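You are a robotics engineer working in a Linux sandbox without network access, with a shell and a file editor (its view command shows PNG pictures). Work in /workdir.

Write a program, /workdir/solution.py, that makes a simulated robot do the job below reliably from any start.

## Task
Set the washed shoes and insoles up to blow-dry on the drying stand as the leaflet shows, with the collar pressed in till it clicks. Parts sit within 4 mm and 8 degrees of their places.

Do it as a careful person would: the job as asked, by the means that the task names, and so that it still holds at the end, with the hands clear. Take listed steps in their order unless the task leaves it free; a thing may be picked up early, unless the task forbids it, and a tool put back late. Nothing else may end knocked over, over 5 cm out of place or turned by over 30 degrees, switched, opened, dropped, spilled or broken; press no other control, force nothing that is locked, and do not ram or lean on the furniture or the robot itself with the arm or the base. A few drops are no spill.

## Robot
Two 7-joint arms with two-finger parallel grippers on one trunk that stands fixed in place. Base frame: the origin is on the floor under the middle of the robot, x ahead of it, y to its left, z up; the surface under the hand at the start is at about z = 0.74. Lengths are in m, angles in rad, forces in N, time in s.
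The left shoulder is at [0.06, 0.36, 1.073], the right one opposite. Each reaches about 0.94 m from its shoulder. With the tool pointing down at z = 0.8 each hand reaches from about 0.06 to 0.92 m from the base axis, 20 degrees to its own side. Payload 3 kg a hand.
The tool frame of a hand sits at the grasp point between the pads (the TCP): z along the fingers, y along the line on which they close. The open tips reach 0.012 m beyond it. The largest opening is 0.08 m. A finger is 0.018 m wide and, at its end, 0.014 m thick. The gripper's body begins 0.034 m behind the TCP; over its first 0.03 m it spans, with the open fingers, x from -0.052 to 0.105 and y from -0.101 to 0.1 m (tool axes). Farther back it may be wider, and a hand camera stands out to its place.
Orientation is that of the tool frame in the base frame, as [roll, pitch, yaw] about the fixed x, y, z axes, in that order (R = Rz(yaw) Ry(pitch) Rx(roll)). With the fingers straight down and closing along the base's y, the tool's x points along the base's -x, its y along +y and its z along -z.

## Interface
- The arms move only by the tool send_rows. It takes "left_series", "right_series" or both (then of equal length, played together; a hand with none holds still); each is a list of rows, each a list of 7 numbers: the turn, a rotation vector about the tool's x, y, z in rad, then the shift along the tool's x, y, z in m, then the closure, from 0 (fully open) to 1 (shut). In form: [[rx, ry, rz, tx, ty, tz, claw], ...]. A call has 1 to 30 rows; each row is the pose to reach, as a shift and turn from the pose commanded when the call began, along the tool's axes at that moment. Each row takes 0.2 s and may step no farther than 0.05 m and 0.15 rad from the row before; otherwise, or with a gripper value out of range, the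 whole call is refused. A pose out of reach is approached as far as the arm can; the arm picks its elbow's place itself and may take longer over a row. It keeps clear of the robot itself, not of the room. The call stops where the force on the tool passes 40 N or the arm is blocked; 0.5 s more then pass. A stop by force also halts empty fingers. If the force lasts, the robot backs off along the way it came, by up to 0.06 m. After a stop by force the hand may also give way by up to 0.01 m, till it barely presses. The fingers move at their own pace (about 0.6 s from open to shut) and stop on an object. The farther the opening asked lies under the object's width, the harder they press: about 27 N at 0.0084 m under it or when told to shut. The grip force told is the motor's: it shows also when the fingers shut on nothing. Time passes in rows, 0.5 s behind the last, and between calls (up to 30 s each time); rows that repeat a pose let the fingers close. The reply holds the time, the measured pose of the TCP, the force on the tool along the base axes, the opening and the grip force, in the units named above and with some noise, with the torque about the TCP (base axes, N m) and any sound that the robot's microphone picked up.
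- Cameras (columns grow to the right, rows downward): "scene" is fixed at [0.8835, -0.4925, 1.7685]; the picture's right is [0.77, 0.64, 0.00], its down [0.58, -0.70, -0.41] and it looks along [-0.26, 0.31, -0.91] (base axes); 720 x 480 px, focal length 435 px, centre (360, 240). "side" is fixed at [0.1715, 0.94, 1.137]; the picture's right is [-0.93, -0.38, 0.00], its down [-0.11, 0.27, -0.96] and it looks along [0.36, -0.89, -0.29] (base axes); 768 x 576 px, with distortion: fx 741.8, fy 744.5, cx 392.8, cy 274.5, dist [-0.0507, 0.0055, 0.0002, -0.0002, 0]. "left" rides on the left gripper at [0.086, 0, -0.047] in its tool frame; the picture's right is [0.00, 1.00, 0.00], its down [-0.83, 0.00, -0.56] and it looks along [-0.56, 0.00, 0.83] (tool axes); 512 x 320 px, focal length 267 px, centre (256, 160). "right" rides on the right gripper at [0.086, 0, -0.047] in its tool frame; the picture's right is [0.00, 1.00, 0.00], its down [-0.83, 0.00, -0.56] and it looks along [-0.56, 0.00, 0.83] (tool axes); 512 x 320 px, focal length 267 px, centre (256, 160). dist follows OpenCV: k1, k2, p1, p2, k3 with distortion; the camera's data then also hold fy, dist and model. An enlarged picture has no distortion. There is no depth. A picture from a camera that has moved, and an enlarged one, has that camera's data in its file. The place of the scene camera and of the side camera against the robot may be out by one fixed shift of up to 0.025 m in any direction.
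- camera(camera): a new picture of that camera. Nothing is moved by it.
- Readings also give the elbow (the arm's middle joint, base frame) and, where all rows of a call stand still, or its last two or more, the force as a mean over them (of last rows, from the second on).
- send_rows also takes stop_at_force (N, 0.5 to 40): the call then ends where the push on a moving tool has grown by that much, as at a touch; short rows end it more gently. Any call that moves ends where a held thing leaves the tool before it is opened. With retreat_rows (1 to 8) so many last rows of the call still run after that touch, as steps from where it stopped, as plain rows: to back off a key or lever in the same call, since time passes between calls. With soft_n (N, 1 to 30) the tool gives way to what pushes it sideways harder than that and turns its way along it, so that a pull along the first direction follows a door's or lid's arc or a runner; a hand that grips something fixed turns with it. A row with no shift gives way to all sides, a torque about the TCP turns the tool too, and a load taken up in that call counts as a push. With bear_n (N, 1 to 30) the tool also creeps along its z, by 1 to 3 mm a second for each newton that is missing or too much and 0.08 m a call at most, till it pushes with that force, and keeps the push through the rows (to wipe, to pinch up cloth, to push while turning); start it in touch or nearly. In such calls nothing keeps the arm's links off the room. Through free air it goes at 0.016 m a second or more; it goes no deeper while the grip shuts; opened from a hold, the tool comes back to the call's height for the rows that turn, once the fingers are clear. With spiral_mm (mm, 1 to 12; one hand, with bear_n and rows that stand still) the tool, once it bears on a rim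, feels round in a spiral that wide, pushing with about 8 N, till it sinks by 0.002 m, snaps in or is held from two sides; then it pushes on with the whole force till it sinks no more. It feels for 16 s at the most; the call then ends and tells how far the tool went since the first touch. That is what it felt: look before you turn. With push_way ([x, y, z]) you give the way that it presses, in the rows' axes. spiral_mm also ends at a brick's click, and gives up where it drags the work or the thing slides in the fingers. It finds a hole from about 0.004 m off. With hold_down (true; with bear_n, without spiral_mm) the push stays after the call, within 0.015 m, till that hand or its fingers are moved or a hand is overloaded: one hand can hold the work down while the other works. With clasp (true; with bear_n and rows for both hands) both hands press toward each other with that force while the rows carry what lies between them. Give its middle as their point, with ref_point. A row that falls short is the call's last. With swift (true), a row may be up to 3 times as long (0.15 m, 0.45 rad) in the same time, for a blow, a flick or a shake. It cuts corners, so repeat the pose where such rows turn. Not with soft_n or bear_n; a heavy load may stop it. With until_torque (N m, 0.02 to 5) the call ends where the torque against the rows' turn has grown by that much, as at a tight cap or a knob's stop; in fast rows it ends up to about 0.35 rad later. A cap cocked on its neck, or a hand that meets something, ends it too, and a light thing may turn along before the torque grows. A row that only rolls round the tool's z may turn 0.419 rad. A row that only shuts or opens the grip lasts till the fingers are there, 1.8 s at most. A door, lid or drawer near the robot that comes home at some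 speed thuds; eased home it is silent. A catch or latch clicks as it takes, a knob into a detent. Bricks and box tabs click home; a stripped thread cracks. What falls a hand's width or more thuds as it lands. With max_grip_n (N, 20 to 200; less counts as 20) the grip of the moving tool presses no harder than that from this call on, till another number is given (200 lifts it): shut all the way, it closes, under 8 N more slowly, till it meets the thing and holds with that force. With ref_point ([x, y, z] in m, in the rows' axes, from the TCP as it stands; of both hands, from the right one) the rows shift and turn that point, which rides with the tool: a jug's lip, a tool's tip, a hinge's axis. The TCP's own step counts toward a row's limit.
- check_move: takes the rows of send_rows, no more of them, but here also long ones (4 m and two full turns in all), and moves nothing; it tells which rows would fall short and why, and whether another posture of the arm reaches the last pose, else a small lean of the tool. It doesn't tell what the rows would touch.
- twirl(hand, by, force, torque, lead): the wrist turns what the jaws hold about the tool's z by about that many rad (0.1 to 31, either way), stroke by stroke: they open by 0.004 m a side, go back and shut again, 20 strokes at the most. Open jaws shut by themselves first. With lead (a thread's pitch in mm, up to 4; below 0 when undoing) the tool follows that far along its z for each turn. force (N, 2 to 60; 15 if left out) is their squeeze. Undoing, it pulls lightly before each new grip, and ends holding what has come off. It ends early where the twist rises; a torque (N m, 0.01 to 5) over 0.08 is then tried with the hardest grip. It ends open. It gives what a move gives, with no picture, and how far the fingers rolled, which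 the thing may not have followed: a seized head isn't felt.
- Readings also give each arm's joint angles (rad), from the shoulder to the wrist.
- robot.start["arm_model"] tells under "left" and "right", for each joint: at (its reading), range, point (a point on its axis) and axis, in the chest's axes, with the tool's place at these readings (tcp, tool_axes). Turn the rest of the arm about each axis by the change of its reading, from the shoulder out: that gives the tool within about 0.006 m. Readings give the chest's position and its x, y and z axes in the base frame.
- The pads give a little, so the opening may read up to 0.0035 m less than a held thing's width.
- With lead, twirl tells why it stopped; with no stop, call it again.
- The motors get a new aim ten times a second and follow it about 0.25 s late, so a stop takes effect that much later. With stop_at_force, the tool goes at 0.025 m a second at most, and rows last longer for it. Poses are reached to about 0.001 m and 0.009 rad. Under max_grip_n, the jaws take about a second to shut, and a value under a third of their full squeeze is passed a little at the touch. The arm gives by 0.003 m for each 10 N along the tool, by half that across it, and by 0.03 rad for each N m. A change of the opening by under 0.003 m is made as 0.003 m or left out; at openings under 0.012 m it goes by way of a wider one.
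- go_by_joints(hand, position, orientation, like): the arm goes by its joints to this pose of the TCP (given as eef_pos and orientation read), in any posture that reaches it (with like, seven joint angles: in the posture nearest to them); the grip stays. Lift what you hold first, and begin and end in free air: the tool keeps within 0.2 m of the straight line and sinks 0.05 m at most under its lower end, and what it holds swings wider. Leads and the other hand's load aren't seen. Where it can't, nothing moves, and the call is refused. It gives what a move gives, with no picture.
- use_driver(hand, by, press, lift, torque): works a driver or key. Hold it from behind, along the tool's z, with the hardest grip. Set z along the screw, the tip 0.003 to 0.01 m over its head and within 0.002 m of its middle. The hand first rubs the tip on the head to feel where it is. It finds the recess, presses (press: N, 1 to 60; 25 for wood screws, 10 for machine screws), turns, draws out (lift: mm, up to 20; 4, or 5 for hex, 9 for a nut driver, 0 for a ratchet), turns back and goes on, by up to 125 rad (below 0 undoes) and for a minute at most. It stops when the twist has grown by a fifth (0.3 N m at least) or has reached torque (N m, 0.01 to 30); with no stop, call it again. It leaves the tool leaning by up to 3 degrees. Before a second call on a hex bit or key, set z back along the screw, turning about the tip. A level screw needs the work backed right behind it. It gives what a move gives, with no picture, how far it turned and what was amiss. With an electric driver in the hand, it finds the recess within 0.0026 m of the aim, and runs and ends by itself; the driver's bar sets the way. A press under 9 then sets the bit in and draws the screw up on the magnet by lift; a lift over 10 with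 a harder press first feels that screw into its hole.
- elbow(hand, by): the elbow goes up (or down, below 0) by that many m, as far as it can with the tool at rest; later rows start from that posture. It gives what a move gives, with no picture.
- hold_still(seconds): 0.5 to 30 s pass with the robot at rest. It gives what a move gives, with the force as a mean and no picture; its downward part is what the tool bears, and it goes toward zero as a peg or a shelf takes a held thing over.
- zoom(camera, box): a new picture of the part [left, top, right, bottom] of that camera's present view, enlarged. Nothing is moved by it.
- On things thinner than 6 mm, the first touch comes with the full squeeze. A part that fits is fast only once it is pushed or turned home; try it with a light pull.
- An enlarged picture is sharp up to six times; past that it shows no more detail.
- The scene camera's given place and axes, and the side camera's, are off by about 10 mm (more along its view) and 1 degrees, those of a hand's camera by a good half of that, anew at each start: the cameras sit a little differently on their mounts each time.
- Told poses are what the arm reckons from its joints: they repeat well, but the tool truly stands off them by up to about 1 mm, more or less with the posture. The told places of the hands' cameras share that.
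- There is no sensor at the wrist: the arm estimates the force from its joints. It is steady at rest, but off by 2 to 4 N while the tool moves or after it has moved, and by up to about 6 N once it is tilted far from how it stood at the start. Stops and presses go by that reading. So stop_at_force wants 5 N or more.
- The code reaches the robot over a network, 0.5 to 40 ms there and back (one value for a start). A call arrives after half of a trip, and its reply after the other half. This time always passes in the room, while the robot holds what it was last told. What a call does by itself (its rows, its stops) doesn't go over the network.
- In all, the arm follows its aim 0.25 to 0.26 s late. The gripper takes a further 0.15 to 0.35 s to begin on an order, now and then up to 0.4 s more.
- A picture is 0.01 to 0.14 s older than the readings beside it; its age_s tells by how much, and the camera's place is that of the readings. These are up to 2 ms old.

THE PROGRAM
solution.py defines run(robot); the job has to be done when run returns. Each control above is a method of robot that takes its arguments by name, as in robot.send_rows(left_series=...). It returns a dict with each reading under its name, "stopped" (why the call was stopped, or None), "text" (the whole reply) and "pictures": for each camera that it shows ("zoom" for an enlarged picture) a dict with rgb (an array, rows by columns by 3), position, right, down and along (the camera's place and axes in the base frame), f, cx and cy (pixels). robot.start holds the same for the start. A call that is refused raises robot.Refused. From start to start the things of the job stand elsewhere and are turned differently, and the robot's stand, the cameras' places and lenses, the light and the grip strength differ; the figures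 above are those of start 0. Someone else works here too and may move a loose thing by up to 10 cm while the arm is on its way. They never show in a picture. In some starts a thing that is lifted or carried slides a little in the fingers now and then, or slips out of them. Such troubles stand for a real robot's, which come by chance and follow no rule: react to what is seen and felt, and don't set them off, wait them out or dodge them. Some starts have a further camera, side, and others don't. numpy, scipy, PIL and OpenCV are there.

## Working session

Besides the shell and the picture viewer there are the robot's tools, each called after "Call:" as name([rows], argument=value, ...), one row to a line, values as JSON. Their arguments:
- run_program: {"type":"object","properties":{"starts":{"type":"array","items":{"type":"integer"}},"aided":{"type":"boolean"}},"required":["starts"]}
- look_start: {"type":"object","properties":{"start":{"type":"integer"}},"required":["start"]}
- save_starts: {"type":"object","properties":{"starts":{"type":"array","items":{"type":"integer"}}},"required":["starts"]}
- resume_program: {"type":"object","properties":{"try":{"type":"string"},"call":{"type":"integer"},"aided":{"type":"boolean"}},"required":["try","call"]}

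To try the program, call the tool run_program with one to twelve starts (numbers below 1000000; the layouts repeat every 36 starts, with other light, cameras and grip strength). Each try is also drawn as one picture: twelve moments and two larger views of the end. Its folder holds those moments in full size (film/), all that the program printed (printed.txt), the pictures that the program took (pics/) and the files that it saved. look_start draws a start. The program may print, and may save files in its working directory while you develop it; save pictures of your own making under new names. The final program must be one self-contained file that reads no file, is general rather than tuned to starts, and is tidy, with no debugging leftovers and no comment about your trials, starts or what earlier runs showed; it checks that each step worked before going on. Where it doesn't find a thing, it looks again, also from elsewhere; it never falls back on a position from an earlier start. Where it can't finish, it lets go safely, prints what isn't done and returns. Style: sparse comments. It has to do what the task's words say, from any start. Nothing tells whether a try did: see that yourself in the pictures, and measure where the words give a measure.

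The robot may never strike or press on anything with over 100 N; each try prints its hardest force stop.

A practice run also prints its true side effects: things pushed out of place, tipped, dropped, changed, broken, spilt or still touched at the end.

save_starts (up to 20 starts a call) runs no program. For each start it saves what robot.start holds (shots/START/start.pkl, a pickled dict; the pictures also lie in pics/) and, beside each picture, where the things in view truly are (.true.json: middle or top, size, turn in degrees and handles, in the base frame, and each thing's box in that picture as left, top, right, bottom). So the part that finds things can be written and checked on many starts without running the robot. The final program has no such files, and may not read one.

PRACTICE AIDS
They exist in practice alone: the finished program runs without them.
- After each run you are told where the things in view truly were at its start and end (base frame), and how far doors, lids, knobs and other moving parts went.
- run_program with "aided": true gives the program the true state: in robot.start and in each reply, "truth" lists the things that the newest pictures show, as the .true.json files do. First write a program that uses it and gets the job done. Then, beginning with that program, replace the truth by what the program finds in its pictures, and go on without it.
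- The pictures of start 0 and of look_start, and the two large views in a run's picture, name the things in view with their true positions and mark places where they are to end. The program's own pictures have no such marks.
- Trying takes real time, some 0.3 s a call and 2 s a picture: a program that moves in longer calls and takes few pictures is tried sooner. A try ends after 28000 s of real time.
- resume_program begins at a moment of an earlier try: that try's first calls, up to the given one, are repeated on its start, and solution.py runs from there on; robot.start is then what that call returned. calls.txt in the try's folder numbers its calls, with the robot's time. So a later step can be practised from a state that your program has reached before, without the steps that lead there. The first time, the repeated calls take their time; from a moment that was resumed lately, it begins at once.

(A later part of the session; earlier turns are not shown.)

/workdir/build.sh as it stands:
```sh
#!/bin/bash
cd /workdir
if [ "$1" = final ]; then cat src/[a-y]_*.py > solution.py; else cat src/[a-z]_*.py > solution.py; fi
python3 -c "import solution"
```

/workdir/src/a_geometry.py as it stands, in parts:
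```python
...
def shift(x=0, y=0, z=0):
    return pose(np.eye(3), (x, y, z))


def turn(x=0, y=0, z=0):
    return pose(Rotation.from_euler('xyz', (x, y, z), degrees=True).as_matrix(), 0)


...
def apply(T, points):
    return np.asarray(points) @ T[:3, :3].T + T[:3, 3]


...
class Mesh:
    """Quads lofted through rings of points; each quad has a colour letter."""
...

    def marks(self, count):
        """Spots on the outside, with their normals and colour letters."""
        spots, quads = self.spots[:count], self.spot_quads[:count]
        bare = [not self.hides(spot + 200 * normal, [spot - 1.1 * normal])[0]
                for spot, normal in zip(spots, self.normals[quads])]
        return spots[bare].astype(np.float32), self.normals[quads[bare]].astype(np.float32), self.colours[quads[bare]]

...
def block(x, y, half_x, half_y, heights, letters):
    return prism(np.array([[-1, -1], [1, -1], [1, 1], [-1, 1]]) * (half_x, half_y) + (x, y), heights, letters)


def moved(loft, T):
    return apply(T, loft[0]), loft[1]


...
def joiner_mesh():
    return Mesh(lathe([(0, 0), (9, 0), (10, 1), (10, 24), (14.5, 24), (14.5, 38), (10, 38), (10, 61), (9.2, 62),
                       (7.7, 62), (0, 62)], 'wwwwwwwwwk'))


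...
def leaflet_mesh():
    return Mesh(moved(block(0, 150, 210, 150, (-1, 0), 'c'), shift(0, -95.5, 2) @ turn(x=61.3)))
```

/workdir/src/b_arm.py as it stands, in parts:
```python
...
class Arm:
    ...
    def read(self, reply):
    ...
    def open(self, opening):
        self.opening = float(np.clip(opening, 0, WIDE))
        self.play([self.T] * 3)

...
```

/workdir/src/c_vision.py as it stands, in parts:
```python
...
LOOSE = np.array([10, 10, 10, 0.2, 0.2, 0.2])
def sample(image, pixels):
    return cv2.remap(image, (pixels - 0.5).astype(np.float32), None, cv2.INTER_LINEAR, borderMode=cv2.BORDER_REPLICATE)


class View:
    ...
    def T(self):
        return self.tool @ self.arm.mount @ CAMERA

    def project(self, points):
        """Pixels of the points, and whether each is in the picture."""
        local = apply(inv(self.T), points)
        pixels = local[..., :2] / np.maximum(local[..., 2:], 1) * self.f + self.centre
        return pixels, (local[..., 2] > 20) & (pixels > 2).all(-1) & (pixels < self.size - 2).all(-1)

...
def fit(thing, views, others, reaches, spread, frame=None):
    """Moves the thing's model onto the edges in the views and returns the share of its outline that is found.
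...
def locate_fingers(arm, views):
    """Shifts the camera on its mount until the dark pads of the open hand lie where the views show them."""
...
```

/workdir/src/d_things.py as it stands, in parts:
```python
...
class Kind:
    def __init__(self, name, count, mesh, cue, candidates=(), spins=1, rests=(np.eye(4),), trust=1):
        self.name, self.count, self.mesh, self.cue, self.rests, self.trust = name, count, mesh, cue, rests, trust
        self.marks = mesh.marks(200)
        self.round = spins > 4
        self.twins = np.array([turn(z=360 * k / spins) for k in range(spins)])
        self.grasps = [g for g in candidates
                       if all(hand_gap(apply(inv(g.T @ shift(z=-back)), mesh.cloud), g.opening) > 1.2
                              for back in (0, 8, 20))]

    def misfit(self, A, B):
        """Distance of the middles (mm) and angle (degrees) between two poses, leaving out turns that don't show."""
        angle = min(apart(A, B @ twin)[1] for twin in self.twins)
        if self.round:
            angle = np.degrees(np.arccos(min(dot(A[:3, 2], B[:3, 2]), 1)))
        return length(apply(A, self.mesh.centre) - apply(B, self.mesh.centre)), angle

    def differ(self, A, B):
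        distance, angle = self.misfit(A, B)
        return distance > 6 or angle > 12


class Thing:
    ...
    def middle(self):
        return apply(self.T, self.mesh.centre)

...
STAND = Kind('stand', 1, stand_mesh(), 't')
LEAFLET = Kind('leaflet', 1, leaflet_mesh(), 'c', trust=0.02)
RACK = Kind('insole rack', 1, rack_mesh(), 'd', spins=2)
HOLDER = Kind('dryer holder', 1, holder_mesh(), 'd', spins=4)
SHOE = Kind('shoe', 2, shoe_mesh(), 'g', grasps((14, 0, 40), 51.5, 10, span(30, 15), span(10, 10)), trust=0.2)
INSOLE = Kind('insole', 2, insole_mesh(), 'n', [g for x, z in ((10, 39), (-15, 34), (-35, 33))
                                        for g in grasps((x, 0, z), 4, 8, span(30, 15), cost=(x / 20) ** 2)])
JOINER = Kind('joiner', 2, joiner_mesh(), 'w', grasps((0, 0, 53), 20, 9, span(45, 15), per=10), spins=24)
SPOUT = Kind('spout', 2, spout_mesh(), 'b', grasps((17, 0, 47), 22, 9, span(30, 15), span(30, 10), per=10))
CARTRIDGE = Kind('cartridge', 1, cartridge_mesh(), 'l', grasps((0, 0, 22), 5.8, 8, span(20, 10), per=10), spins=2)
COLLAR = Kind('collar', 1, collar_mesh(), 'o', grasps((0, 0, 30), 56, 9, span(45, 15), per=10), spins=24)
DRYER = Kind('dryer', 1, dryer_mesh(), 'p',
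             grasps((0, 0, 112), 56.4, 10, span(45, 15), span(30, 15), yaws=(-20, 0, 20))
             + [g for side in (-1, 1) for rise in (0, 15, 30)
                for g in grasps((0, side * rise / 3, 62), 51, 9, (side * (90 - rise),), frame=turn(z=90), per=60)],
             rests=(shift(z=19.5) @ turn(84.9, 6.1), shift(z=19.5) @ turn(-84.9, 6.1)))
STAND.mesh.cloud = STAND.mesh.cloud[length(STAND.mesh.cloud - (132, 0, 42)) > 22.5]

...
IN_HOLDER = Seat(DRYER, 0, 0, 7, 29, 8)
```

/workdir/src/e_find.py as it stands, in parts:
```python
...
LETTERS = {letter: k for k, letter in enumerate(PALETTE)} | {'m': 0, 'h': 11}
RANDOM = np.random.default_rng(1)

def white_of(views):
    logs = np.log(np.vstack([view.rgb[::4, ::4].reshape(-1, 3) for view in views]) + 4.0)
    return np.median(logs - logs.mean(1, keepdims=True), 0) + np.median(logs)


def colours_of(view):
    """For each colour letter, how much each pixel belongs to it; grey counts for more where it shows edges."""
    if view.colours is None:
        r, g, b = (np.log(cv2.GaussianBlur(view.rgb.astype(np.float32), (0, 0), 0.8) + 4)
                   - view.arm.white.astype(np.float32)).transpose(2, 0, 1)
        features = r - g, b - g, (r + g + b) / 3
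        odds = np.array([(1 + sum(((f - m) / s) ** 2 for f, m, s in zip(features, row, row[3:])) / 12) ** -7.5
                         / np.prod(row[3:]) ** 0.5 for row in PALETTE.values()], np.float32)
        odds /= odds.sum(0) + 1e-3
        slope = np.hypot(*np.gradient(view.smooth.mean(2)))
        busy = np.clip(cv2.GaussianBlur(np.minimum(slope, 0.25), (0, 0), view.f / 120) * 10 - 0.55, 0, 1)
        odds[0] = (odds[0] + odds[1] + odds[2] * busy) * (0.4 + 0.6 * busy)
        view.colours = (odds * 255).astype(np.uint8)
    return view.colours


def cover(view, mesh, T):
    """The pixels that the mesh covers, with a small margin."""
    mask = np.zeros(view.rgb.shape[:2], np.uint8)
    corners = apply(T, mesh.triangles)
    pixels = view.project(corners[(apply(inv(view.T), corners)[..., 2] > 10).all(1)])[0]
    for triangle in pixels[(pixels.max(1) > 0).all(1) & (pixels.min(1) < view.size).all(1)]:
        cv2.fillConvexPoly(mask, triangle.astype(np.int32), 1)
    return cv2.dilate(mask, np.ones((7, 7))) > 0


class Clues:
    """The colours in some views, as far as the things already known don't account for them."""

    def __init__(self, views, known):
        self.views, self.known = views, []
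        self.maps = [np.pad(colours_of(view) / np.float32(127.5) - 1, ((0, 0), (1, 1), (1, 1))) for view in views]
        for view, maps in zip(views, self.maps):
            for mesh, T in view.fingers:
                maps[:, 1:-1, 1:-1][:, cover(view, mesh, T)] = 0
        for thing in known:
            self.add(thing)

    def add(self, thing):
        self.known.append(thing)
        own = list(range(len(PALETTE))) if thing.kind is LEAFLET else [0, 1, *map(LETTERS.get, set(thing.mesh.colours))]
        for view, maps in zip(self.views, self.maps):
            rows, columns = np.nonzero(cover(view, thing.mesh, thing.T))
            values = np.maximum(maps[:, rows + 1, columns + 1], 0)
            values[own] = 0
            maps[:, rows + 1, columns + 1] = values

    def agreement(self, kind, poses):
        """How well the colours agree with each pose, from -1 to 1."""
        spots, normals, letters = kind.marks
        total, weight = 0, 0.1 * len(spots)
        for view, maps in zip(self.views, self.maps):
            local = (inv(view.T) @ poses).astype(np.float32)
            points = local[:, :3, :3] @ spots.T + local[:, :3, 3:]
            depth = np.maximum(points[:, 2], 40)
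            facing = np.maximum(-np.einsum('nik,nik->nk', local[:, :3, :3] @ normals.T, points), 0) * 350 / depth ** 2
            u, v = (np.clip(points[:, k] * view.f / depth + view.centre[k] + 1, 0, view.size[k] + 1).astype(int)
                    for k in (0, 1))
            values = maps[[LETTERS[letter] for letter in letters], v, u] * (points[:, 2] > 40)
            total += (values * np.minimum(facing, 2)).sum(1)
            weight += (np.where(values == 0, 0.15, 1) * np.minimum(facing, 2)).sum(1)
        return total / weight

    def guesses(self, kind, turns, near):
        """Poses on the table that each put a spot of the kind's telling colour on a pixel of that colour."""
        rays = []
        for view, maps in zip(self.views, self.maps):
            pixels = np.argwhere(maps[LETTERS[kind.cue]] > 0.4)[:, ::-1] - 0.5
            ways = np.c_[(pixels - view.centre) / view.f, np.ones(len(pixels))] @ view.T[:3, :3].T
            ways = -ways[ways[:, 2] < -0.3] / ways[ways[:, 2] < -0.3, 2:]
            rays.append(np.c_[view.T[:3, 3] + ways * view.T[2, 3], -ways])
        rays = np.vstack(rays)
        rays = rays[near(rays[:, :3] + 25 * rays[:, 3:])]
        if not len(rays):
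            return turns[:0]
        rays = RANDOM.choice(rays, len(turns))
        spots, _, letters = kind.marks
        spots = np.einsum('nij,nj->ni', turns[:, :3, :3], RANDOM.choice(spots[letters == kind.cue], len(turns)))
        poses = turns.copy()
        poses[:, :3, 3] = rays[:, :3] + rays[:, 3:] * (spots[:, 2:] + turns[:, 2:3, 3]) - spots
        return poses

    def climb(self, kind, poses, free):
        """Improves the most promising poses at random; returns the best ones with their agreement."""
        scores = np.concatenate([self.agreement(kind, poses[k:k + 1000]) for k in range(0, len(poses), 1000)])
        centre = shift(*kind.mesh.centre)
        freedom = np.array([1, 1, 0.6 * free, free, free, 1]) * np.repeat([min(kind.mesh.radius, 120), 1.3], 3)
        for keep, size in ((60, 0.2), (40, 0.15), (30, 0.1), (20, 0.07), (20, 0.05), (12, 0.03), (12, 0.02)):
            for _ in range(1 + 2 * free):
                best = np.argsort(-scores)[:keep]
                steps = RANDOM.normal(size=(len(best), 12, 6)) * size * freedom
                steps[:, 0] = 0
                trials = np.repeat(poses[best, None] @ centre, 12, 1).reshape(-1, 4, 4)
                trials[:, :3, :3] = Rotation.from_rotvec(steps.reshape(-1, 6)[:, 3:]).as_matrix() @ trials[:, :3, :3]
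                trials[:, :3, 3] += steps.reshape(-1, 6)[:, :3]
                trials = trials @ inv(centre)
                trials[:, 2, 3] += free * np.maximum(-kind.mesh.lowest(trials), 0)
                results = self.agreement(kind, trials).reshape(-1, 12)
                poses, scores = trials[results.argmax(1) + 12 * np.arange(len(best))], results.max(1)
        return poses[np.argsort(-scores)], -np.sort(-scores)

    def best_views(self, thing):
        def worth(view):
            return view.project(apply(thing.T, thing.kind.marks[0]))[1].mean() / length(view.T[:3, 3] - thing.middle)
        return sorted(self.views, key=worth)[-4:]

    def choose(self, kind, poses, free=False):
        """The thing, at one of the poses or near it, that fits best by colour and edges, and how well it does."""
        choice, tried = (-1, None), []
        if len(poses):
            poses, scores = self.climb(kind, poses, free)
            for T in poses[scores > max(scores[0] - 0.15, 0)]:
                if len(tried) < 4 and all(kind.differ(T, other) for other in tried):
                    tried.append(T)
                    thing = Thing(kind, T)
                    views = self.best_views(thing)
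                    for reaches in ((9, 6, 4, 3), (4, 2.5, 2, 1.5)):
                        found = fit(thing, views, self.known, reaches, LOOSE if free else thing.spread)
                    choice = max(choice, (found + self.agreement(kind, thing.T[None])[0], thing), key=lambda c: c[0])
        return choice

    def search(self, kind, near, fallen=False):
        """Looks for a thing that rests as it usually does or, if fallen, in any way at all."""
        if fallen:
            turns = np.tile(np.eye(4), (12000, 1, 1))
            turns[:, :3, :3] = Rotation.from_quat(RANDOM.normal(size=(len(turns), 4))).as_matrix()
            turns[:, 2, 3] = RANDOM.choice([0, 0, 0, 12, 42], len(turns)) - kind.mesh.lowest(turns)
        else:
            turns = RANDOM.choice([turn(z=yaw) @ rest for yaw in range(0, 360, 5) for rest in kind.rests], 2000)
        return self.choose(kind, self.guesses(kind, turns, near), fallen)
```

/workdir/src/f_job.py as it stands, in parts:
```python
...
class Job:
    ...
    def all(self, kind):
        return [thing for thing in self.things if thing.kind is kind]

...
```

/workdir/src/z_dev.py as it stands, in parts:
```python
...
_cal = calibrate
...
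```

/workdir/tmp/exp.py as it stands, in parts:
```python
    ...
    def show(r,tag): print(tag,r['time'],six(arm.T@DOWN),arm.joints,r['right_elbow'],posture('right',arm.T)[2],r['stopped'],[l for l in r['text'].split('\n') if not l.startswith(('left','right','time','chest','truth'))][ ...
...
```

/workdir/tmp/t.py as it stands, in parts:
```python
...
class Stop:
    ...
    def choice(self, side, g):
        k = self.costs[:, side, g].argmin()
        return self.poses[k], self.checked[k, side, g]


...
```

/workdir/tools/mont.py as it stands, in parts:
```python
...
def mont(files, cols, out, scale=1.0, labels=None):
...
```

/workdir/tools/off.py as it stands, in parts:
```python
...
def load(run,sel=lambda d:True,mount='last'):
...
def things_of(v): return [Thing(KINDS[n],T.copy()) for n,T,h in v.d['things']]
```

View /workdir/tmp/a.png

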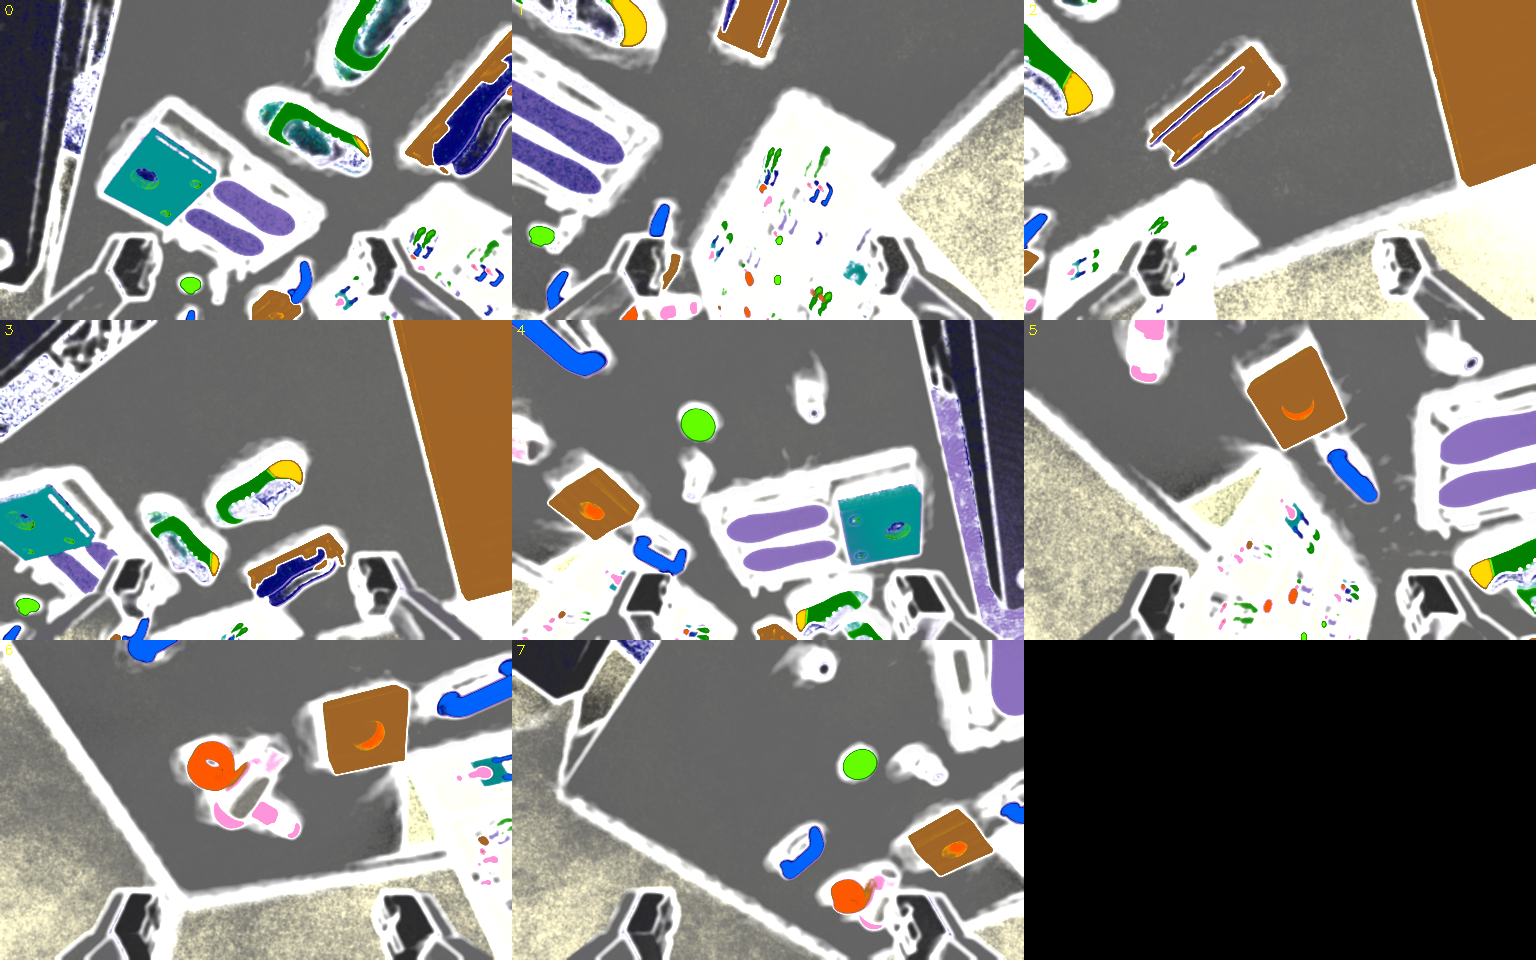

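```bash
cd /workdir && mv src/f_job.py src/g_job.py; mv src/e_plan.py src/f_plan.py; mkdir -p bak; cp -r src bak/src1
python3 - <<'E'
p='/workdir/src/e_find.py'; s=open(p).read()
s=s.replace("""        odds[0] = (odds[0] + odds[1] + odds[2] * busy) * (0.4 + 0.6 * busy)
""","""        odds[:2] = ((odds[0] + odds[1] + odds[2] * busy) * (0.4 + 0.6 * busy),
                    np.minimum(1.3 * odds[1] + 0.5 * odds[0], 1) * busy)
""")
s=s.replace("""class Clues:""","""def table_edges(views):
    \"\"\"Where the grey top ends at the front and on the left, or None where the views don't tell.\"\"\"
    def edge(steps, points):
        grey, seen = 0, 0
        for view in views:
            pixels, inside = view.project(points)
            inside &= (pixels[..., 1] < 225) | (abs(pixels[..., 0] - view.centre[0]) < 60)
            grey += (inside * (sample(colours_of(view)[0], pixels) > 70)).sum(1)
            seen += inside.sum(1)
        ends = np.flatnonzero((seen > 10) & (grey < 0.35 * seen))
        return steps[ends[0]] if len(ends) else None

    xs, ys = np.arange(400, 100, -5.0), np.arange(540, 850, 5.0)
    return (edge(xs, np.array([[(x, y, 0) for y in range(100, 560, 8)] for x in xs])),
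            edge(ys, np.array([[(x, y, 0) for x in range(400, 1000, 8)] for y in ys])))


class Clues:""")
open(p,'w').write(s)
E
./build.sh; cat > tmp/det.py <<'E'
from tools.off import *
S.fit=S._fit; S.calibrate=S._cal
for run in sys.argv[1:]:
    arms,V=load(run,lambda d:d['i']<9,None); ref=things_of(V[8]); V=V[:8]
    for a in arms.values(): locate_fingers(a,V); a.white=white_of([v for v in V if v.arm is a])
    front,left=table_edges(V[:4]); print(run,front,left)
    near=lambda P:(P[:,0]>front+15)&(P[:,0]<front+815)&(P[:,1]<left-15)&(P[:,1]>left-1265)
    t0=time.time(); C=Clues(V,[])
    for kind in (LEAFLET,STAND,HOLDER,RACK,SHOE,INSOLE,SPOUT,CARTRIDGE,COLLAR,DRYER,JOINER):
        for n in range(kind.count+(kind is not LEAFLET)):
            t1=time.time()
            if kind is INSOLE:
                rack=[t for t in C.known if t.kind is RACK][0]
                sc,th=C.choose(kind,np.array([rack.T@turn(z=z)@shift(-3.5*0,y,10) for y in (-20,20) for z in (0,180)]))
            else: sc,th=C.search(kind,near)
            if kind is DRYER:
                h=[t for t in C.known if t.kind is HOLDER][0]
                sc,th=max((sc,th),C.choose(kind,np.array([h.T@IN_HOLDER.local@turn(z=z) for z in range(0,360,15)])),key=lambda c:c[0])
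            if th is None: print('   ',kind.name,'none'); continue
            e=min(kind.misfit(th.T,r.T) for r in ref if r.kind is kind)
            print('  %s %-13s %.2f col %.2f'%('ok   ' if n<kind.count else 'EXTRA',kind.name,sc,C.agreement(kind,th.T[None])[0]),np.round(e,1),'%.1fs'%(time.time()-t1))
            if n<kind.count: C.add(th)
            if kind is STAND and n==0: S._cal(list(arms.values()),[th],V,(8,6,4,3,2))
    print(time.time()-t0)
E
./py tmp/det.py 015_start0 014_start8
```

```text
015_start0 170.0 655.0
  ok    leaflet       0.43 col 0.11 [141.   78.7] 0.3s
  ok    stand         1.26 col 0.44 [0.9 0. ] 0.3s
  EXTRA stand         0.42 col 0.14 [442.8 117.6] 0.6s
  ok    dryer holder  1.59 col 0.61 [0.9 0. ] 0.3s
  EXTRA dryer holder  0.50 col 0.32 [984.5   0. ] 0.2s
  ok    insole rack   0.89 col 0.15 [0.5 0.5] 0.3s
  EXTRA insole rack   0.48 col 0.30 [392.8  60.5] 0.3s
  ok    shoe          1.25 col 0.35 [0.3 0.2] 0.3s
  ok    shoe          1.00 col 0.17 [0.9 0.1] 0.2s
  EXTRA shoe          0.45 col 0.13 [460.  173.4] 0.4s
  ok    insole        0.83 col 0.34 [5.6 8.3] 0.1s
  ok    insole        0.59 col 0.00 [  3.1 179. ] 0.2s
  EXTRA insole        0.62 col 0.00 [ 15.4 179.7] 0.2s
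  ok    spout         1.40 col 0.49 [0.8 0. ] 0.2s
  ok    spout         1.39 col 0.46 [1.  0.1] 0.2s
  EXTRA spout         0.39 col 0.01 [419.1 139.7] 0.4s
  ok    cartridge     1.51 col 0.62 [0.9 0.1] 0.3s
  EXTRA cartridge     0.08 col 0.08 [492.5  30.9] 0.3s
  ok    collar        1.49 col 0.55 [0.8 0. ] 0.2s
  EXTRA collar        0.70 col 0.32 [233.7   0. ] 0.3s
  ok    dryer         1.16 col 0.35 [7.1 4.1] 0.6s
  EXTRA dryer         0.67 col 0.35 [277.8 167.6] 0.7s
  ok    joiner        1.53 col 0.73 [0.7 0. ] 0.3s
  ok    joiner        1.04 col 0.58 [412.6   0. ] 0.4s
  EXTRA joiner        0.98 col 0.56 [259.1   0. ] 0.4s
8.246267318725586
014_start8 170.0 700.0
  ok    leaflet       0.45 col 0.11 [108.4 101.8] 0.4s
  ok    stand         1.14 col 0.44 [3.7 0. ] 0.4s
  EXTRA stand         0.36 col 0.09 [420.  169.2] 0.7s
  ok    dryer holder  1.08 col 0.30 [0.3 0. ] 0.3s
  EXTRA dryer holder  0.34 col 0.04 [605.8  12.4] 0.3s
  ok    insole rack   0.77 col 0.16 [1.2 0.5] 0.2s
    insole rack none
  ok    shoe          1.06 col 0.33 [0.3 0.3] 0.2s
  ok    shoe          0.97 col 0.08 [1.1 0.4] 0.2s
  EXTRA shoe          0.49 col 0.09 [507.3  95.9] 0.2s
  ok    insole        0.86 col 0.32 [4.4 6.3] 0.1s
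  ok    insole        0.72 col 0.14 [6.7 1.7] 0.2s
    insole none
  ok    spout         1.36 col 0.53 [0.8 0.8] 0.2s
  ok    spout         1.11 col 0.37 [1.  0.4] 0.3s
  EXTRA spout         0.35 col 0.06 [276.5  78.5] 0.4s
  ok    cartridge     1.45 col 0.56 [0.6 0.2] 0.4s
  EXTRA cartridge     0.08 col 0.08 [575.    0.8] 0.4s
  ok    collar        1.64 col 0.72 [0.5 0. ] 0.2s
    collar none
  ok    dryer         1.42 col 0.54 [1.8 0.4] 0.7s
  EXTRA dryer         0.67 col 0.33 [320.2 120.4] 0.8s
  ok    joiner        1.56 col 0.74 [0.9 0. ] 0.3s
  ok    joiner        0.98 col 0.63 [409.   0.] 0.3s
  EXTRA joiner        0.89 col 0.57 [305.   0.] 0.3s
8.246823072433472
```

```bash
cd /workdir && cat > tmp/dl.py <<'E'
from tools.off import *
from tools.mont import mont
S.fit=S._fit; S.calibrate=S._cal
arms,V=load(sys.argv[1],lambda d:d['i']<9,None); ref=things_of(V[8]); V=V[:8]
for a in arms.values(): locate_fingers(a,V); a.white=white_of([v for v in V if v.arm is a])
C=Clues(V,[])
L=[r for r in ref if r.kind is LEAFLET][0]
print(len(LEAFLET.marks[0]),C.agreement(LEAFLET,L.T[None]), LEAFLET.marks[1].mean(0))
ims=[]
for v,m in zip(V,C.maps):
    im=cv2.cvtColor(((m[1]+1)*127).astype(np.uint8),cv2.COLOR_GRAY2BGR)
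    for u in v.project(apply(L.T,LEAFLET.marks[0]))[0]: cv2.circle(im,tuple(np.clip(u,-50,900).astype(int).tolist()),2,(0,0,255),-1)
    ims.append(im)
mont(ims,4,'tmp/a.png',0.7)
E
./py tmp/dl.py 015_start0
```

```text
200 [0.04] [-0.    0.1  -0.06]
```

View /workdir/tmp/a.png

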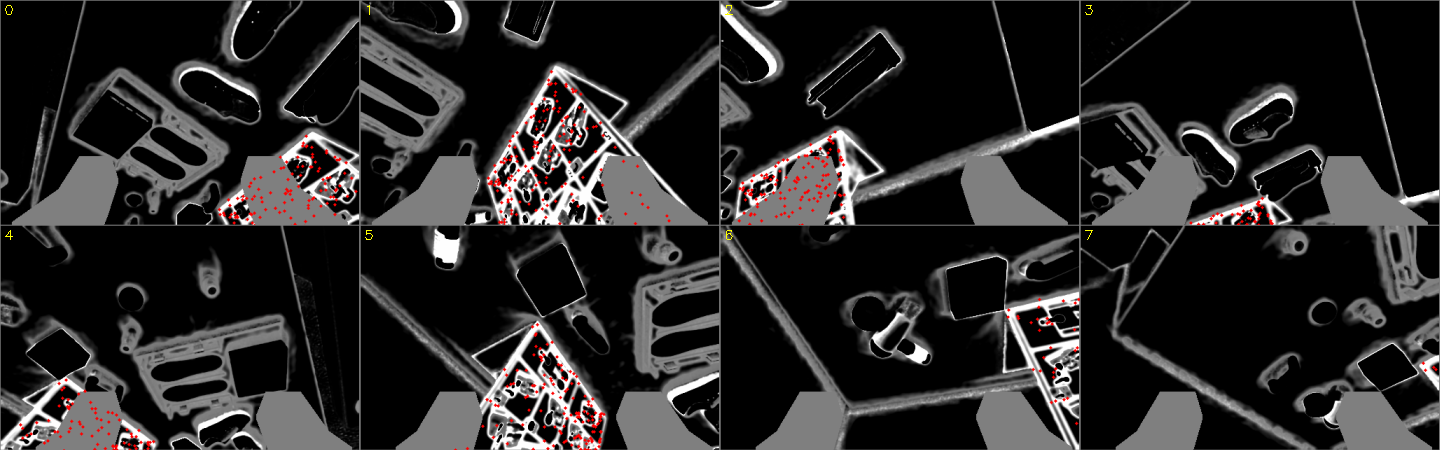

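```bash
cd /workdir && python3 - <<'E'
p='/workdir/src/e_find.py'; s=open(p).read()
s=s.replace("""        odds[:2] = ((odds[0] + odds[1] + odds[2] * busy) * (0.4 + 0.6 * busy),
                    np.minimum(1.3 * odds[1] + 0.5 * odds[0], 1) * busy)
""","""        grey, square = odds[:3].sum(0), np.ones((int(view.f / 14),) * 2)
        odds[:3] = ((grey - odds[2] * (1 - busy)) * (0.4 + 0.6 * busy),
                    cv2.morphologyEx(np.minimum(1.3 * odds[1] + 0.4 * odds[0], 1) * busy, cv2.MORPH_CLOSE, square),
                    np.maximum(odds[2], grey * np.clip(2 * cv2.morphologyEx(features[2], cv2.MORPH_BLACKHAT, square)
                                                       - 0.3, 0, 1)))
""")
s=s.replace("(sample(colours_of(view)[0], pixels) > 70)","(sample(view.smooth, pixels)[..., 2] ** 2 > 0.5 * np.exp(view.arm.white[2]))\n                     * (sample(colours_of(view)[0], pixels) > 70)")
open(p,'w').write(s)
p='/workdir/src/a_geometry.py'; s=open(p).read()
s=s.replace("""        spots, quads = self.spots[:count], self.spot_quads[:count]
""","""        _, letters, counts = np.unique(self.colours[self.spot_quads], return_inverse=True, return_counts=True)
        chances = counts[letters] ** -0.5
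        pick = np.random.default_rng(0).choice(len(chances), count, replace=False, p=chances / chances.sum())
        spots, quads = self.spots[pick], self.spot_quads[pick]
""")
s=s.replace("""    return Mesh(moved(block(0, 150, 210, 150, (-1, 0), 'c'), shift(0, -95.5, 2) @ turn(x=61.3)))""","""    return Mesh(moved(block(0, 150, 210, 150, (-1, 0), 'c'), shift(0, -95.5, 2) @ turn(x=61.3)),
                moved(block(0, 134, 210, 134, (0, 1), 'w'), shift(0, 96.5, 0) @ turn(x=100.3)))""")
open(p,'w').write(s)
p='/workdir/src/e_find.py'; s=open(p).read()
s+='''
    def racked(self, rack, slots):
        """The insoles that stand in these slots of the rack, each with how well it fits."""
        def attempt(ends):
            pair = [Thing(INSOLE, rack.T @ shift(0, y, 10) @ turn(z=end)) for y, end in zip(slots, ends)]
            for reaches in ((6, 4, 3), (3, 2, 1.5)):
                found = [fit(thing, self.best_views(thing), self.known + [t for t in pair if t is not thing], reaches,
                             (4, 0.5, 0, 0.1, 0, 0.02)) for thing in pair]
            return [(share + self.agreement(INSOLE, thing.T[None])[0], thing) for share, thing in zip(found, pair)]

        return max(map(attempt, itertools.product((0, 180), repeat=len(slots))), key=lambda a: sum(c[0] for c in a))
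'''
open(p,'w').write(s)
p='/workdir/tmp/det.py'; s=open(p).read()
s=s.replace("sc,th=C.choose(kind,np.array([rack.T@turn(z=z)@shift(-3.5*0,y,10) for y in (-20,20) for z in (0,180)]))","""
                if n==0: R=C.racked(rack,(-20,20))
                sc,th=(R+[(0,None)])[n]""")
s=s.replace("print('  %s","print(end='' if (n<kind.count)and (e[0]>4 or e[1]>4 or sc<0.9) or (n>=kind.count and sc>0.7) or 'v' in OPT else '')\n            if (n<kind.count)and (e[0]>4 or e[1]>4 or sc<1.0) or (n>=kind.count and sc>0.6): print('  %s")
s=s.replace("print(end='' if (n<kind.count)and (e[0]>4 or e[1]>4 or sc<0.9) or (n>=kind.count and sc>0.7) or 'v' in OPT else '')\n            ","")
open(p,'w').write(s)
E
./build.sh; ./py tmp/det.py 015_start0 014_start8 015_start1 015_start2
```

```text
015_start0 215.0 655.0
  ok    leaflet       0.80 col 0.49 [14.6  3.7] 0.3s
  ok    dryer holder  1.11 col 0.57 [12.7  0.2] 0.3s
  EXTRA dryer holder  1.15 col 0.16 [0.9 0. ] 0.3s
  ok    insole rack   0.86 col 0.15 [0.7 0.3] 0.2s
  ok    shoe          0.97 col 0.14 [0.9 0.1] 0.2s
  ok    insole        0.90 col -0.02 [0.8 3.7] 0.2s
    insole none
  ok    cartridge     1.15 col 0.33 [ 0.9 13.2] 0.3s
  ok    dryer         1.14 col 0.33 [6.7 4.2] 0.5s
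  ok    joiner        0.76 col 0.49 [165.5   0. ] 0.3s
  EXTRA joiner        1.22 col 0.36 [1. 0.] 0.4s
6.802044153213501
014_start8 210.0 700.0
  ok    leaflet       0.79 col 0.42 [156.5  75.9] 0.3s
  ok    stand         1.10 col 0.39 [4.1 0.1] 0.4s
  ok    dryer holder  0.65 col 0.35 [36.2 38. ] 0.2s
  EXTRA dryer holder  0.81 col 0.09 [0.5 0. ] 0.3s
  ok    insole rack   0.73 col 0.10 [0.9 0.4] 0.3s
    insole rack none
  ok    shoe          0.96 col 0.23 [0.4 0.3] 0.2s
  ok    shoe          0.97 col 0.08 [1.2 0.4] 0.2s
  ok    insole        0.96 col 0.20 [0.8 5. ] 0.3s
  ok    insole        0.99 col 0.16 [0.9 4.6] 0.0s
    insole none
    collar none
  EXTRA dryer         0.72 col 0.34 [333.   87.2] 0.8s
  ok    joiner        0.95 col 0.54 [409.8   0. ] 0.2s
  EXTRA joiner        0.87 col 0.47 [317.4   0. ] 0.4s
7.388616561889648
015_start1 215.0 605.0
  ok    leaflet       0.81 col 0.48 [13.2  1.5] 0.3s
  ok    dryer holder  0.92 col 0.61 [14.9 12.6] 0.3s
  ok    insole rack   0.57 col 0.37 [363.2  83.7] 0.3s
  ok    insole        -0.03 col -0.16 [378.8  96.4] 0.2s
  ok    insole        0.11 col 0.00 [338.4  98.3] 0.0s
    insole none
  ok    cartridge     1.15 col 0.32 [ 1.7 29.7] 0.3s
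  ok    dryer         1.25 col 0.33 [ 8.  13.2] 0.5s
  EXTRA joiner        0.79 col 0.43 [135.8   0. ] 0.4s
7.89205265045166
015_start2 310.0 605.0
  ok    leaflet       0.79 col 0.47 [147.1  64.4] 0.3s
  ok    dryer holder  0.82 col 0.47 [36.  31.9] 0.3s
  ok    insole rack   0.86 col 0.15 [1.2 0.2] 0.4s
  ok    insole        0.93 col -0.01 [0.6 4.5] 0.0s
    insole none
  ok    cartridge     1.17 col 0.26 [ 1.  29.4] 0.3s
  ok    dryer         1.27 col 0.51 [3.  5.8] 0.6s
  EXTRA dryer         0.86 col 0.00 [4.3 7.2] 0.8s
  EXTRA joiner        0.94 col 0.42 [396.8   0. ] 0.4s
8.871757984161377
```

```bash
cd /workdir && python3 - <<'E'
p='/workdir/src/a_geometry.py'; s=open(p).read()
s=s.replace("""        _, letters, counts = np.unique(self.colours[self.spot_quads], return_inverse=True, return_counts=True)
        chances = counts[letters] ** -0.5
        pick = np.random.default_rng(0).choice(len(chances), count, replace=False, p=chances / chances.sum())
        spots, quads = self.spots[pick], self.spot_quads[pick]
""","""        spots, quads = self.spots[:count], self.spot_quads[:count]
""")
open(p,'w').write(s)
p='/workdir/src/e_find.py'; s=open(p).read()
s=s.replace('''    def agreement(self, kind, poses):
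        """How well the colours agree with each pose, from -1 to 1."""''','''    def agreement(self, kind, poses, unseen=0.15):
        """How well the colours agree with each pose, from -1 to 1; unseen is the weight of spots that don't show."""''')
s=s.replace("np.where(values == 0, 0.15, 1)","np.where(values == 0, unseen, 1)")
s=s.replace("self.agreement(kind, poses[k:k + 1000])","self.agreement(kind, poses[k:k + 1000], 0.6)")
s=s.replace("self.agreement(kind, trials)","self.agreement(kind, trials, 0.6)")
s=s.replace("""                best = np.argsort(-scores)[:keep]
""","""                best = np.argsort(-scores)
                cells = np.c_[poses[best, :2, 3] / 2 / size / freedom[0], poses[best, :3, 2] / 0.5,
                              poses[best, :3, 0] / 0.5 * (not kind.round)].round()
                best = best[np.sort(np.unique(cells, axis=0, return_index=True)[1])[:keep]]
""")
s=s.replace("((60, 0.2), (40, 0.15), (30, 0.1), (20, 0.07), (20, 0.05), (12, 0.03), (12, 0.02))","((70, 0.2), (50, 0.15), (40, 0.1), (30, 0.07), (20, 0.05), (20, 0.03))")
s=s.replace("""            for T in poses[scores > max(scores[0] - 0.15, 0)]:
                if len(tried) < 4 and all(kind.differ(T, other) for other in tried):
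                    tried.append(T)
                    thing = Thing(kind, T)
                    views = self.best_views(thing)
                    for reaches in ((9, 6, 4, 3), (4, 2.5, 2, 1.5)):
                        found = fit(thing, views, self.known, reaches, LOOSE if free else thing.spread)
                    choice = max(choice, (found + self.agreement(kind, thing.T[None])[0], thing), key=lambda c: c[0])
        return choice
""","""            for T in poses[scores > 0.4 * scores[0]]:
                if len(tried) < 6 and all(kind.differ(T, other) for other in tried):
                    tried.append(T)
                    choice = max(choice, self.refine(Thing(kind, T), free), key=first)
        if choice[1]:
            choice = max(choice, *[self.refine(Thing(kind, choice[1].T @ T), free) for T in kind.alike], key=first)
        return choice

    def refine(self, thing, free=False):
        views = self.best_views(thing)
        for reaches in ((9, 6, 4, 3), (4, 2.5, 2, 1.5)):
            found = fit(thing, views, self.known, reaches, LOOSE if free else thing.spread)
        return found + self.agreement(thing.kind, thing.T[None])[0], thing
""")
s=s.replace("for yaw in range(0, 360, 5) for rest in kind.rests], 2000)","for yaw in yaws for rest in kind.rests], 2500)")
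s=s.replace("""        else:
            turns = RANDOM""","""        else:
            yaws = range(-105, -74, 3) if kind is LEAFLET else range(0, 360, 5)
            turns = RANDOM""")
s=s.replace("""def white_of(""","""def first(pair):
    return pair[0]


def white_of(""")
open(p,'w').write(s)
p='/workdir/src/d_things.py'; s=open(p).read()
s=s.replace("        self.marks = mesh.marks(200)\n","        self.marks, self.alike = mesh.marks(200), [np.eye(4)]\n")
s=s.replace("STAND.mesh.cloud = ","CARTRIDGE.alike = [turn(z=yaw) for yaw in range(0, 180, 30)]\nSTAND.mesh.cloud = ")
open(p,'w').write(s)
p='/workdir/tmp/det.py'; s=open(p).read()
s=s.replace("np.round(e,1),","np.round(e,1),th.middle.round(),").replace("front+15","front+30").replace("front+815","front+790").replace("left-1265","left-1245").replace("left-15","left-30")
open(p,'w').write(s)
E
./build.sh; ./py tmp/det.py 015_start0 014_start8 015_start1 015_start2
```

```text
015_start0 215.0 655.0
  ok    leaflet       1.03 col 0.46 [7.2 0.2] [896.  29. 132.] 0.5s
  ok    insole rack   0.90 col 0.14 [0.5 0.3] [694. 361.  20.] 0.4s
  ok    insole        0.90 col -0.11 [0.8 3.7] [713. 364.  41.] 0.0s
    insole none
  EXTRA collar        0.72 col 0.31 [233.7   0. ] [ 762. -215.   20.] 0.5s
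  ok    dryer         1.17 col 0.36 [6.8 4.2] [ 814. -380.   20.] 0.7s
  ok    joiner        0.89 col 0.54 [166.5   0. ] [ 704. -114.   31.] 0.5s
  EXTRA joiner        0.75 col 0.47 [172.3   0. ] [ 702. -297.   31.] 0.6s
11.72236943244934
014_start8 210.0 700.0
  ok    leaflet       0.90 col 0.40 [1.  0.8] [914.  65. 132.] 0.5s
  ok    stand         1.17 col 0.45 [4.1 0.3] [550. 128.  21.] 0.9s
    stand none
  ok    insole rack   0.78 col 0.16 [1.2 0.5] [751. 398.  20.] 0.3s
    insole rack none
  ok    shoe          0.96 col 0.08 [1.2 0.4] [357. 422.  34.] 0.3s
    shoe none
  ok    insole        0.92 col 0.17 [0.8 5. ] [769. 399.  41.] 0.3s
  ok    insole        0.98 col 0.15 [0.9 4.5] [729. 397.  41.] 0.0s
    insole none
    collar none
  EXTRA joiner        0.81 col 0.50 [217.6   0. ] [ 699. -217.   31.] 0.6s
10.512350082397461
015_start1 215.0 605.0
  ok    stand         1.12 col 0.45 [4.4 0.2] [679. -40.  21.] 1.0s
  ok    insole rack   0.90 col 0.22 [0.6 0.6] [786. 293.  20.] 0.4s
  ok    insole        1.06 col 0.26 [1.5 4.4] [804. 291.  41.] 0.3s
    insole none
  EXTRA collar        0.64 col 0.26 [234.2   0. ] [ 762. -269.   20.] 0.5s
  ok    dryer         1.28 col 0.36 [ 7.9 13.2] [ 765. -453.   24.] 0.9s
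  EXTRA joiner        0.74 col 0.42 [72.9  0. ] [ 652. -223.   31.] 0.6s
13.376726150512695
015_start2 310.0 605.0
  ok    insole rack   0.88 col 0.18 [1.5 0.1] [837. 254.  20.] 0.5s
    insole rack none
  ok    insole        0.85 col 0.07 [0.6 4.7] [856. 255.  41.] 0.3s
    insole none
  EXTRA spout         0.60 col 0.20 [192.3 176.3] [ 743. -189.   29.] 0.5s
  EXTRA cartridge     0.62 col 0.02 [681.3  13.1] [721. 220.  11.] 0.7s
  ok    dryer         1.39 col 0.53 [4.6 7.1] [ 846. -332.   79.] 0.8s
  ok    joiner        0.78 col 0.45 [433.2   0. ] [ 938. -138.   31.] 0.6s
  EXTRA joiner        0.79 col 0.44 [230.2   0. ] [ 663. -224.   31.] 0.6s
12.861160278320312
```

```bash
cd /workdir && python3 - <<'E'
p='/workdir/src/a_geometry.py'; s=open(p).read()
s=s.replace('''    def marks(self, count):
        """Spots on the outside, with their normals and colour letters."""
        spots, quads = self.spots[:count], self.spot_quads[:count]
''','''    def marks(self, cue):
        """Spots on the outside, with their normals and colour letters; the cue colour gets more than its share."""
        pick = np.r_[:170, np.flatnonzero(self.colours[self.spot_quads] == cue)[-30:]]
        spots, quads = self.spots[pick], self.spot_quads[pick]
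''')
open(p,'w').write(s)
p='/workdir/src/d_things.py'; s=open(p).read()
s=s.replace("mesh.marks(200)","mesh.marks(cue)").replace("joiner_mesh(), 'w'","joiner_mesh(), 'k'")
open(p,'w').write(s)
p='/workdir/src/e_find.py'; s=open(p).read()
s=s.replace("def guesses(self, kind, turns, near):","def guesses(self, kind, cue, turns, near):").replace("LETTERS[kind.cue]","LETTERS[cue]").replace("letters == kind.cue","letters == cue")
s=s.replace("that each put a spot of the kind's telling colour on a pixel","that each put a spot of the cue colour on a pixel")
s=s.replace("        return self.choose(kind, self.guesses(kind, turns, near), fallen)","        cue = 'w' if fallen and kind is JOINER else kind.cue\n        return self.choose(kind, self.guesses(kind, cue, turns, near), fallen)")
s=s.replace("""            maps[:, rows + 1, columns + 1] = values
""","""            maps[:, rows + 1, columns + 1] = values
            fringe = np.pad(cv2.dilate(mask.astype(np.uint8), np.ones((9, 9))), 1) > 0
            maps[0, fringe] = np.minimum(maps[0, fringe], 0)
""").replace("""            rows, columns = np.nonzero(cover(view, thing.mesh, thing.T))
""","""            mask = cover(view, thing.mesh, thing.T)
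            rows, columns = np.nonzero(mask)
""")
s=s.replace("    return cv2.dilate(mask, np.ones((7, 7))) > 0","    return cv2.dilate(mask, np.ones((5, 5))) > 0")
open(p,'w').write(s)
p='/workdir/tmp/det.py'; s=open(p).read()
s=s.replace("if th is None: print('   ',kind.name,'none'); continue","if th is None:\n                if n<kind.count: print('   ',kind.name,'none')\n                continue").replace("sc<1.0)","(sc<0.85 or kind is JOINER))").replace("e[0]>4 or e[1]>4","e[0]>5 or e[1]>6")
open(p,'w').write(s)
E
./build.sh; ./py tmp/det.py 015_start0 014_start8 015_start1 015_start2
```

```text
015_start0 215.0 655.0
  ok    leaflet       1.04 col 0.44 [6.9 0.3] [896.  29. 132.] 0.5s
  ok    insole rack   0.67 col 0.10 [4.4 3.3] [691. 364.  20.] 0.4s
  ok    insole        0.84 col 0.00 [0.7 1.2] [711. 363.  41.] 0.2s
  ok    cartridge     1.44 col 0.61 [ 0.8 15.5] [ 514. -264.   11.] 0.7s
  EXTRA collar        0.62 col 0.21 [231.1   0. ] [ 755. -217.   20.] 0.5s
  ok    dryer         1.16 col 0.35 [6.9 4.2] [ 814. -380.   20.] 0.6s
  ok    joiner        1.30 col 0.50 [0.6 0. ] [ 561. -198.   31.] 0.4s
  ok    joiner        1.19 col 0.34 [1. 0.] [ 363. -223.   31.] 0.6s
  EXTRA joiner        0.67 col 0.36 [157.7   0. ] [ 700. -125.   31.] 0.6s
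11.499930381774902
014_start8 210.0 700.0
  ok    leaflet       0.73 col 0.44 [98.4 71.8] [1005.  100.  132.] 0.4s
  ok    insole rack   0.79 col 0.17 [1.2 0.5] [751. 398.  20.] 0.3s
  EXTRA shoe          0.76 col -0.02 [457.  114.1] [920.  28.  34.] 0.5s
  ok    joiner        1.34 col 0.53 [0.8 0. ] [ 508. -110.   31.] 0.6s
  ok    joiner        0.64 col 0.34 [216.9   0. ] [ 699. -216.   31.] 0.6s
  EXTRA joiner        1.11 col 0.35 [0.7 0. ] [ 402. -120.   31.] 0.6s
11.68571162223816
015_start1 215.0 605.0
  ok    leaflet       0.84 col 0.49 [21.3  1.7] [930. -57. 132.] 0.5s
  EXTRA collar        0.67 col 0.22 [228.   0.] [ 756. -272.   20.] 0.6s
  ok    dryer         1.27 col 0.36 [ 6.6 12.6] [ 765. -453.   22.] 0.7s
  ok    joiner        1.52 col 0.62 [0.4 0. ] [ 627. -291.   31.] 0.3s
  ok    joiner        1.35 col 0.48 [0.1 0. ] [ 450. -309.   31.] 0.5s
  EXTRA joiner        0.67 col 0.27 [119.8   0. ] [ 737. -243.   31.] 0.6s
12.984692573547363
015_start2 310.0 605.0
  ok    leaflet       0.80 col 0.49 [95.  69.3] [1098.  112.  132.] 0.4s
  EXTRA spout         0.65 col 0.11 [448.2  19.2] [963. -24.  29.] 0.5s
  ok    dryer         1.45 col 0.58 [4.6 7.1] [ 846. -332.   79.] 0.8s
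  EXTRA dryer         0.68 col 0.29 [433.2 151.9] [1099.   13.   17.] 0.8s
  ok    joiner        1.30 col 0.45 [0.7 0. ] [ 454. -319.   31.] 0.6s
  ok    joiner        1.22 col 0.46 [2.3 0. ] [541.  39.  31.] 0.6s
  EXTRA joiner        0.94 col 0.35 [371.7   0. ] [911.  -9.  31.] 0.6s
14.01830005645752
```

```bash
cd /workdir && python3 - <<'E'
p='/workdir/src/a_geometry.py'; s=open(p).read()
s=s.replace("pick = np.r_[:170, np.flatnonzero(self.colours[self.spot_quads] == cue)[-30:]]","pick = np.arange(480)\n        pick[::7] = np.resize(np.flatnonzero(self.colours[self.spot_quads] == cue)[::-1], len(pick[::7]))")
s=s.replace("block(0, 134, 210, 134, (0, 1), 'w')","block(0, 134, 210, 134, (0, 1), 'c')")
open(p,'w').write(s)
p='/workdir/src/e_find.py'; s=open(p).read()
s=s.replace("def agreement(self, kind, poses, unseen=0.15):","def agreement(self, kind, poses, unseen=0.15, count=None):").replace("        spots, normals, letters = kind.marks\n","        spots, normals, letters = (part[:count] for part in kind.marks)\n")
s=s.replace("poses[k:k + 1000], 0.6)","poses[k:k + 1000], 0.6, 150)").replace("self.agreement(kind, trials, 0.6)","self.agreement(kind, trials, 0.6, 6000 // keep + 80)")
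s=s.replace("(20, 0.05), (20, 0.03))","(20, 0.05), (14, 0.03),\n                           (14, 0.02))")
s=s.replace("""        spots = np.einsum('nij,nj->ni', turns[:, :3, :3], RANDOM.choice(spots[letters == cue], len(turns)))
""","""        spots, share = spots[letters == cue], RANDOM.random((len(turns), 1))
        spots = share * RANDOM.choice(spots, len(turns)) + (1 - share) * spots.mean(0)
        spots = np.einsum('nij,nj->ni', turns[:, :3, :3], spots)
""")
s=s.replace("free, free, 1]) * np.repeat([min(kind.mesh.radius, 120), 1.3], 3)","free, free, 0.1 if kind is LEAFLET else 1])\n        freedom *= np.repeat([kind.mesh.radius, 1.3], 3)")
s=s.replace("""            for mesh, T in view.fingers:
""","""            maps[LETTERS['d'], maps[LETTERS['n']] > -0.3] = 0
            for mesh, T in view.fingers:
""")
open(p,'w').write(s)
E
./build.sh; ./py tmp/det.py 015_start0 014_start8 015_start1 015_start2
```

```text
015_start0 215.0 655.0
  ok    leaflet       0.76 col 0.44 [5.3 5.3] [899.  33. 132.] 0.5s
  EXTRA collar        0.64 col 0.26 [232.8   0. ] [ 761. -216.   20.] 0.5s
  ok    dryer         1.14 col 0.33 [6.7 4.2] [ 814. -380.   20.] 0.7s
  ok    joiner        1.28 col 0.49 [0.7 0. ] [ 561. -198.   31.] 0.4s
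  ok    joiner        1.17 col 0.31 [0.9 0. ] [ 363. -223.   31.] 0.6s
  EXTRA joiner        0.63 col 0.36 [162.4   0. ] [ 706. -126.   31.] 0.6s
12.294458866119385
014_start8 210.0 700.0
  ok    leaflet       0.76 col 0.44 [23.   3.6] [926.  45. 132.] 0.5s
  EXTRA collar        0.92 col 0.00 [0.4 0. ] [ 673. -371.   20.] 0.2s
  ok    joiner        1.32 col 0.52 [0.8 0. ] [ 509. -110.   31.] 0.4s
  ok    joiner        1.15 col 0.36 [0.5 0. ] [ 403. -120.   31.] 0.4s
  EXTRA joiner        0.67 col 0.34 [217.2   0. ] [ 699. -216.   31.] 0.3s
9.926570653915405
015_start1 215.0 605.0
  ok    leaflet       0.91 col 0.46 [15.   0.1] [925. -53. 132.] 0.5s
  ok    dryer         1.27 col 0.36 [ 8.3 13.1] [ 765. -453.   25.] 0.9s
  ok    joiner        1.40 col 0.62 [0.8 0. ] [ 628. -291.   31.] 0.5s
  ok    joiner        1.24 col 0.44 [0.9 0. ] [ 451. -308.   31.] 0.6s
  EXTRA joiner        0.77 col 0.34 [121.2   0. ] [ 738. -242.   31.] 0.6s
14.51936936378479
015_start2 310.0 605.0
  ok    leaflet       0.93 col 0.40 [24.1  3.1] [1024.   76.  132.] 0.5s
  ok    dryer         1.41 col 0.56 [4.6 7.3] [ 846. -332.   79.] 1.0s
  ok    joiner        1.24 col 0.41 [0.5 0. ] [ 454. -320.   31.] 0.4s
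  ok    joiner        1.20 col 0.44 [1.8 0. ] [541.  39.  31.] 0.4s
  EXTRA joiner        0.72 col 0.26 [386.2   0. ] [837. 286.  31.] 0.6s
13.095646381378174
```

```bash
cd /workdir && ./py tmp/dl.py 015_start2
```

```text
291 [0.36] [0.   0.07 0.23]
```

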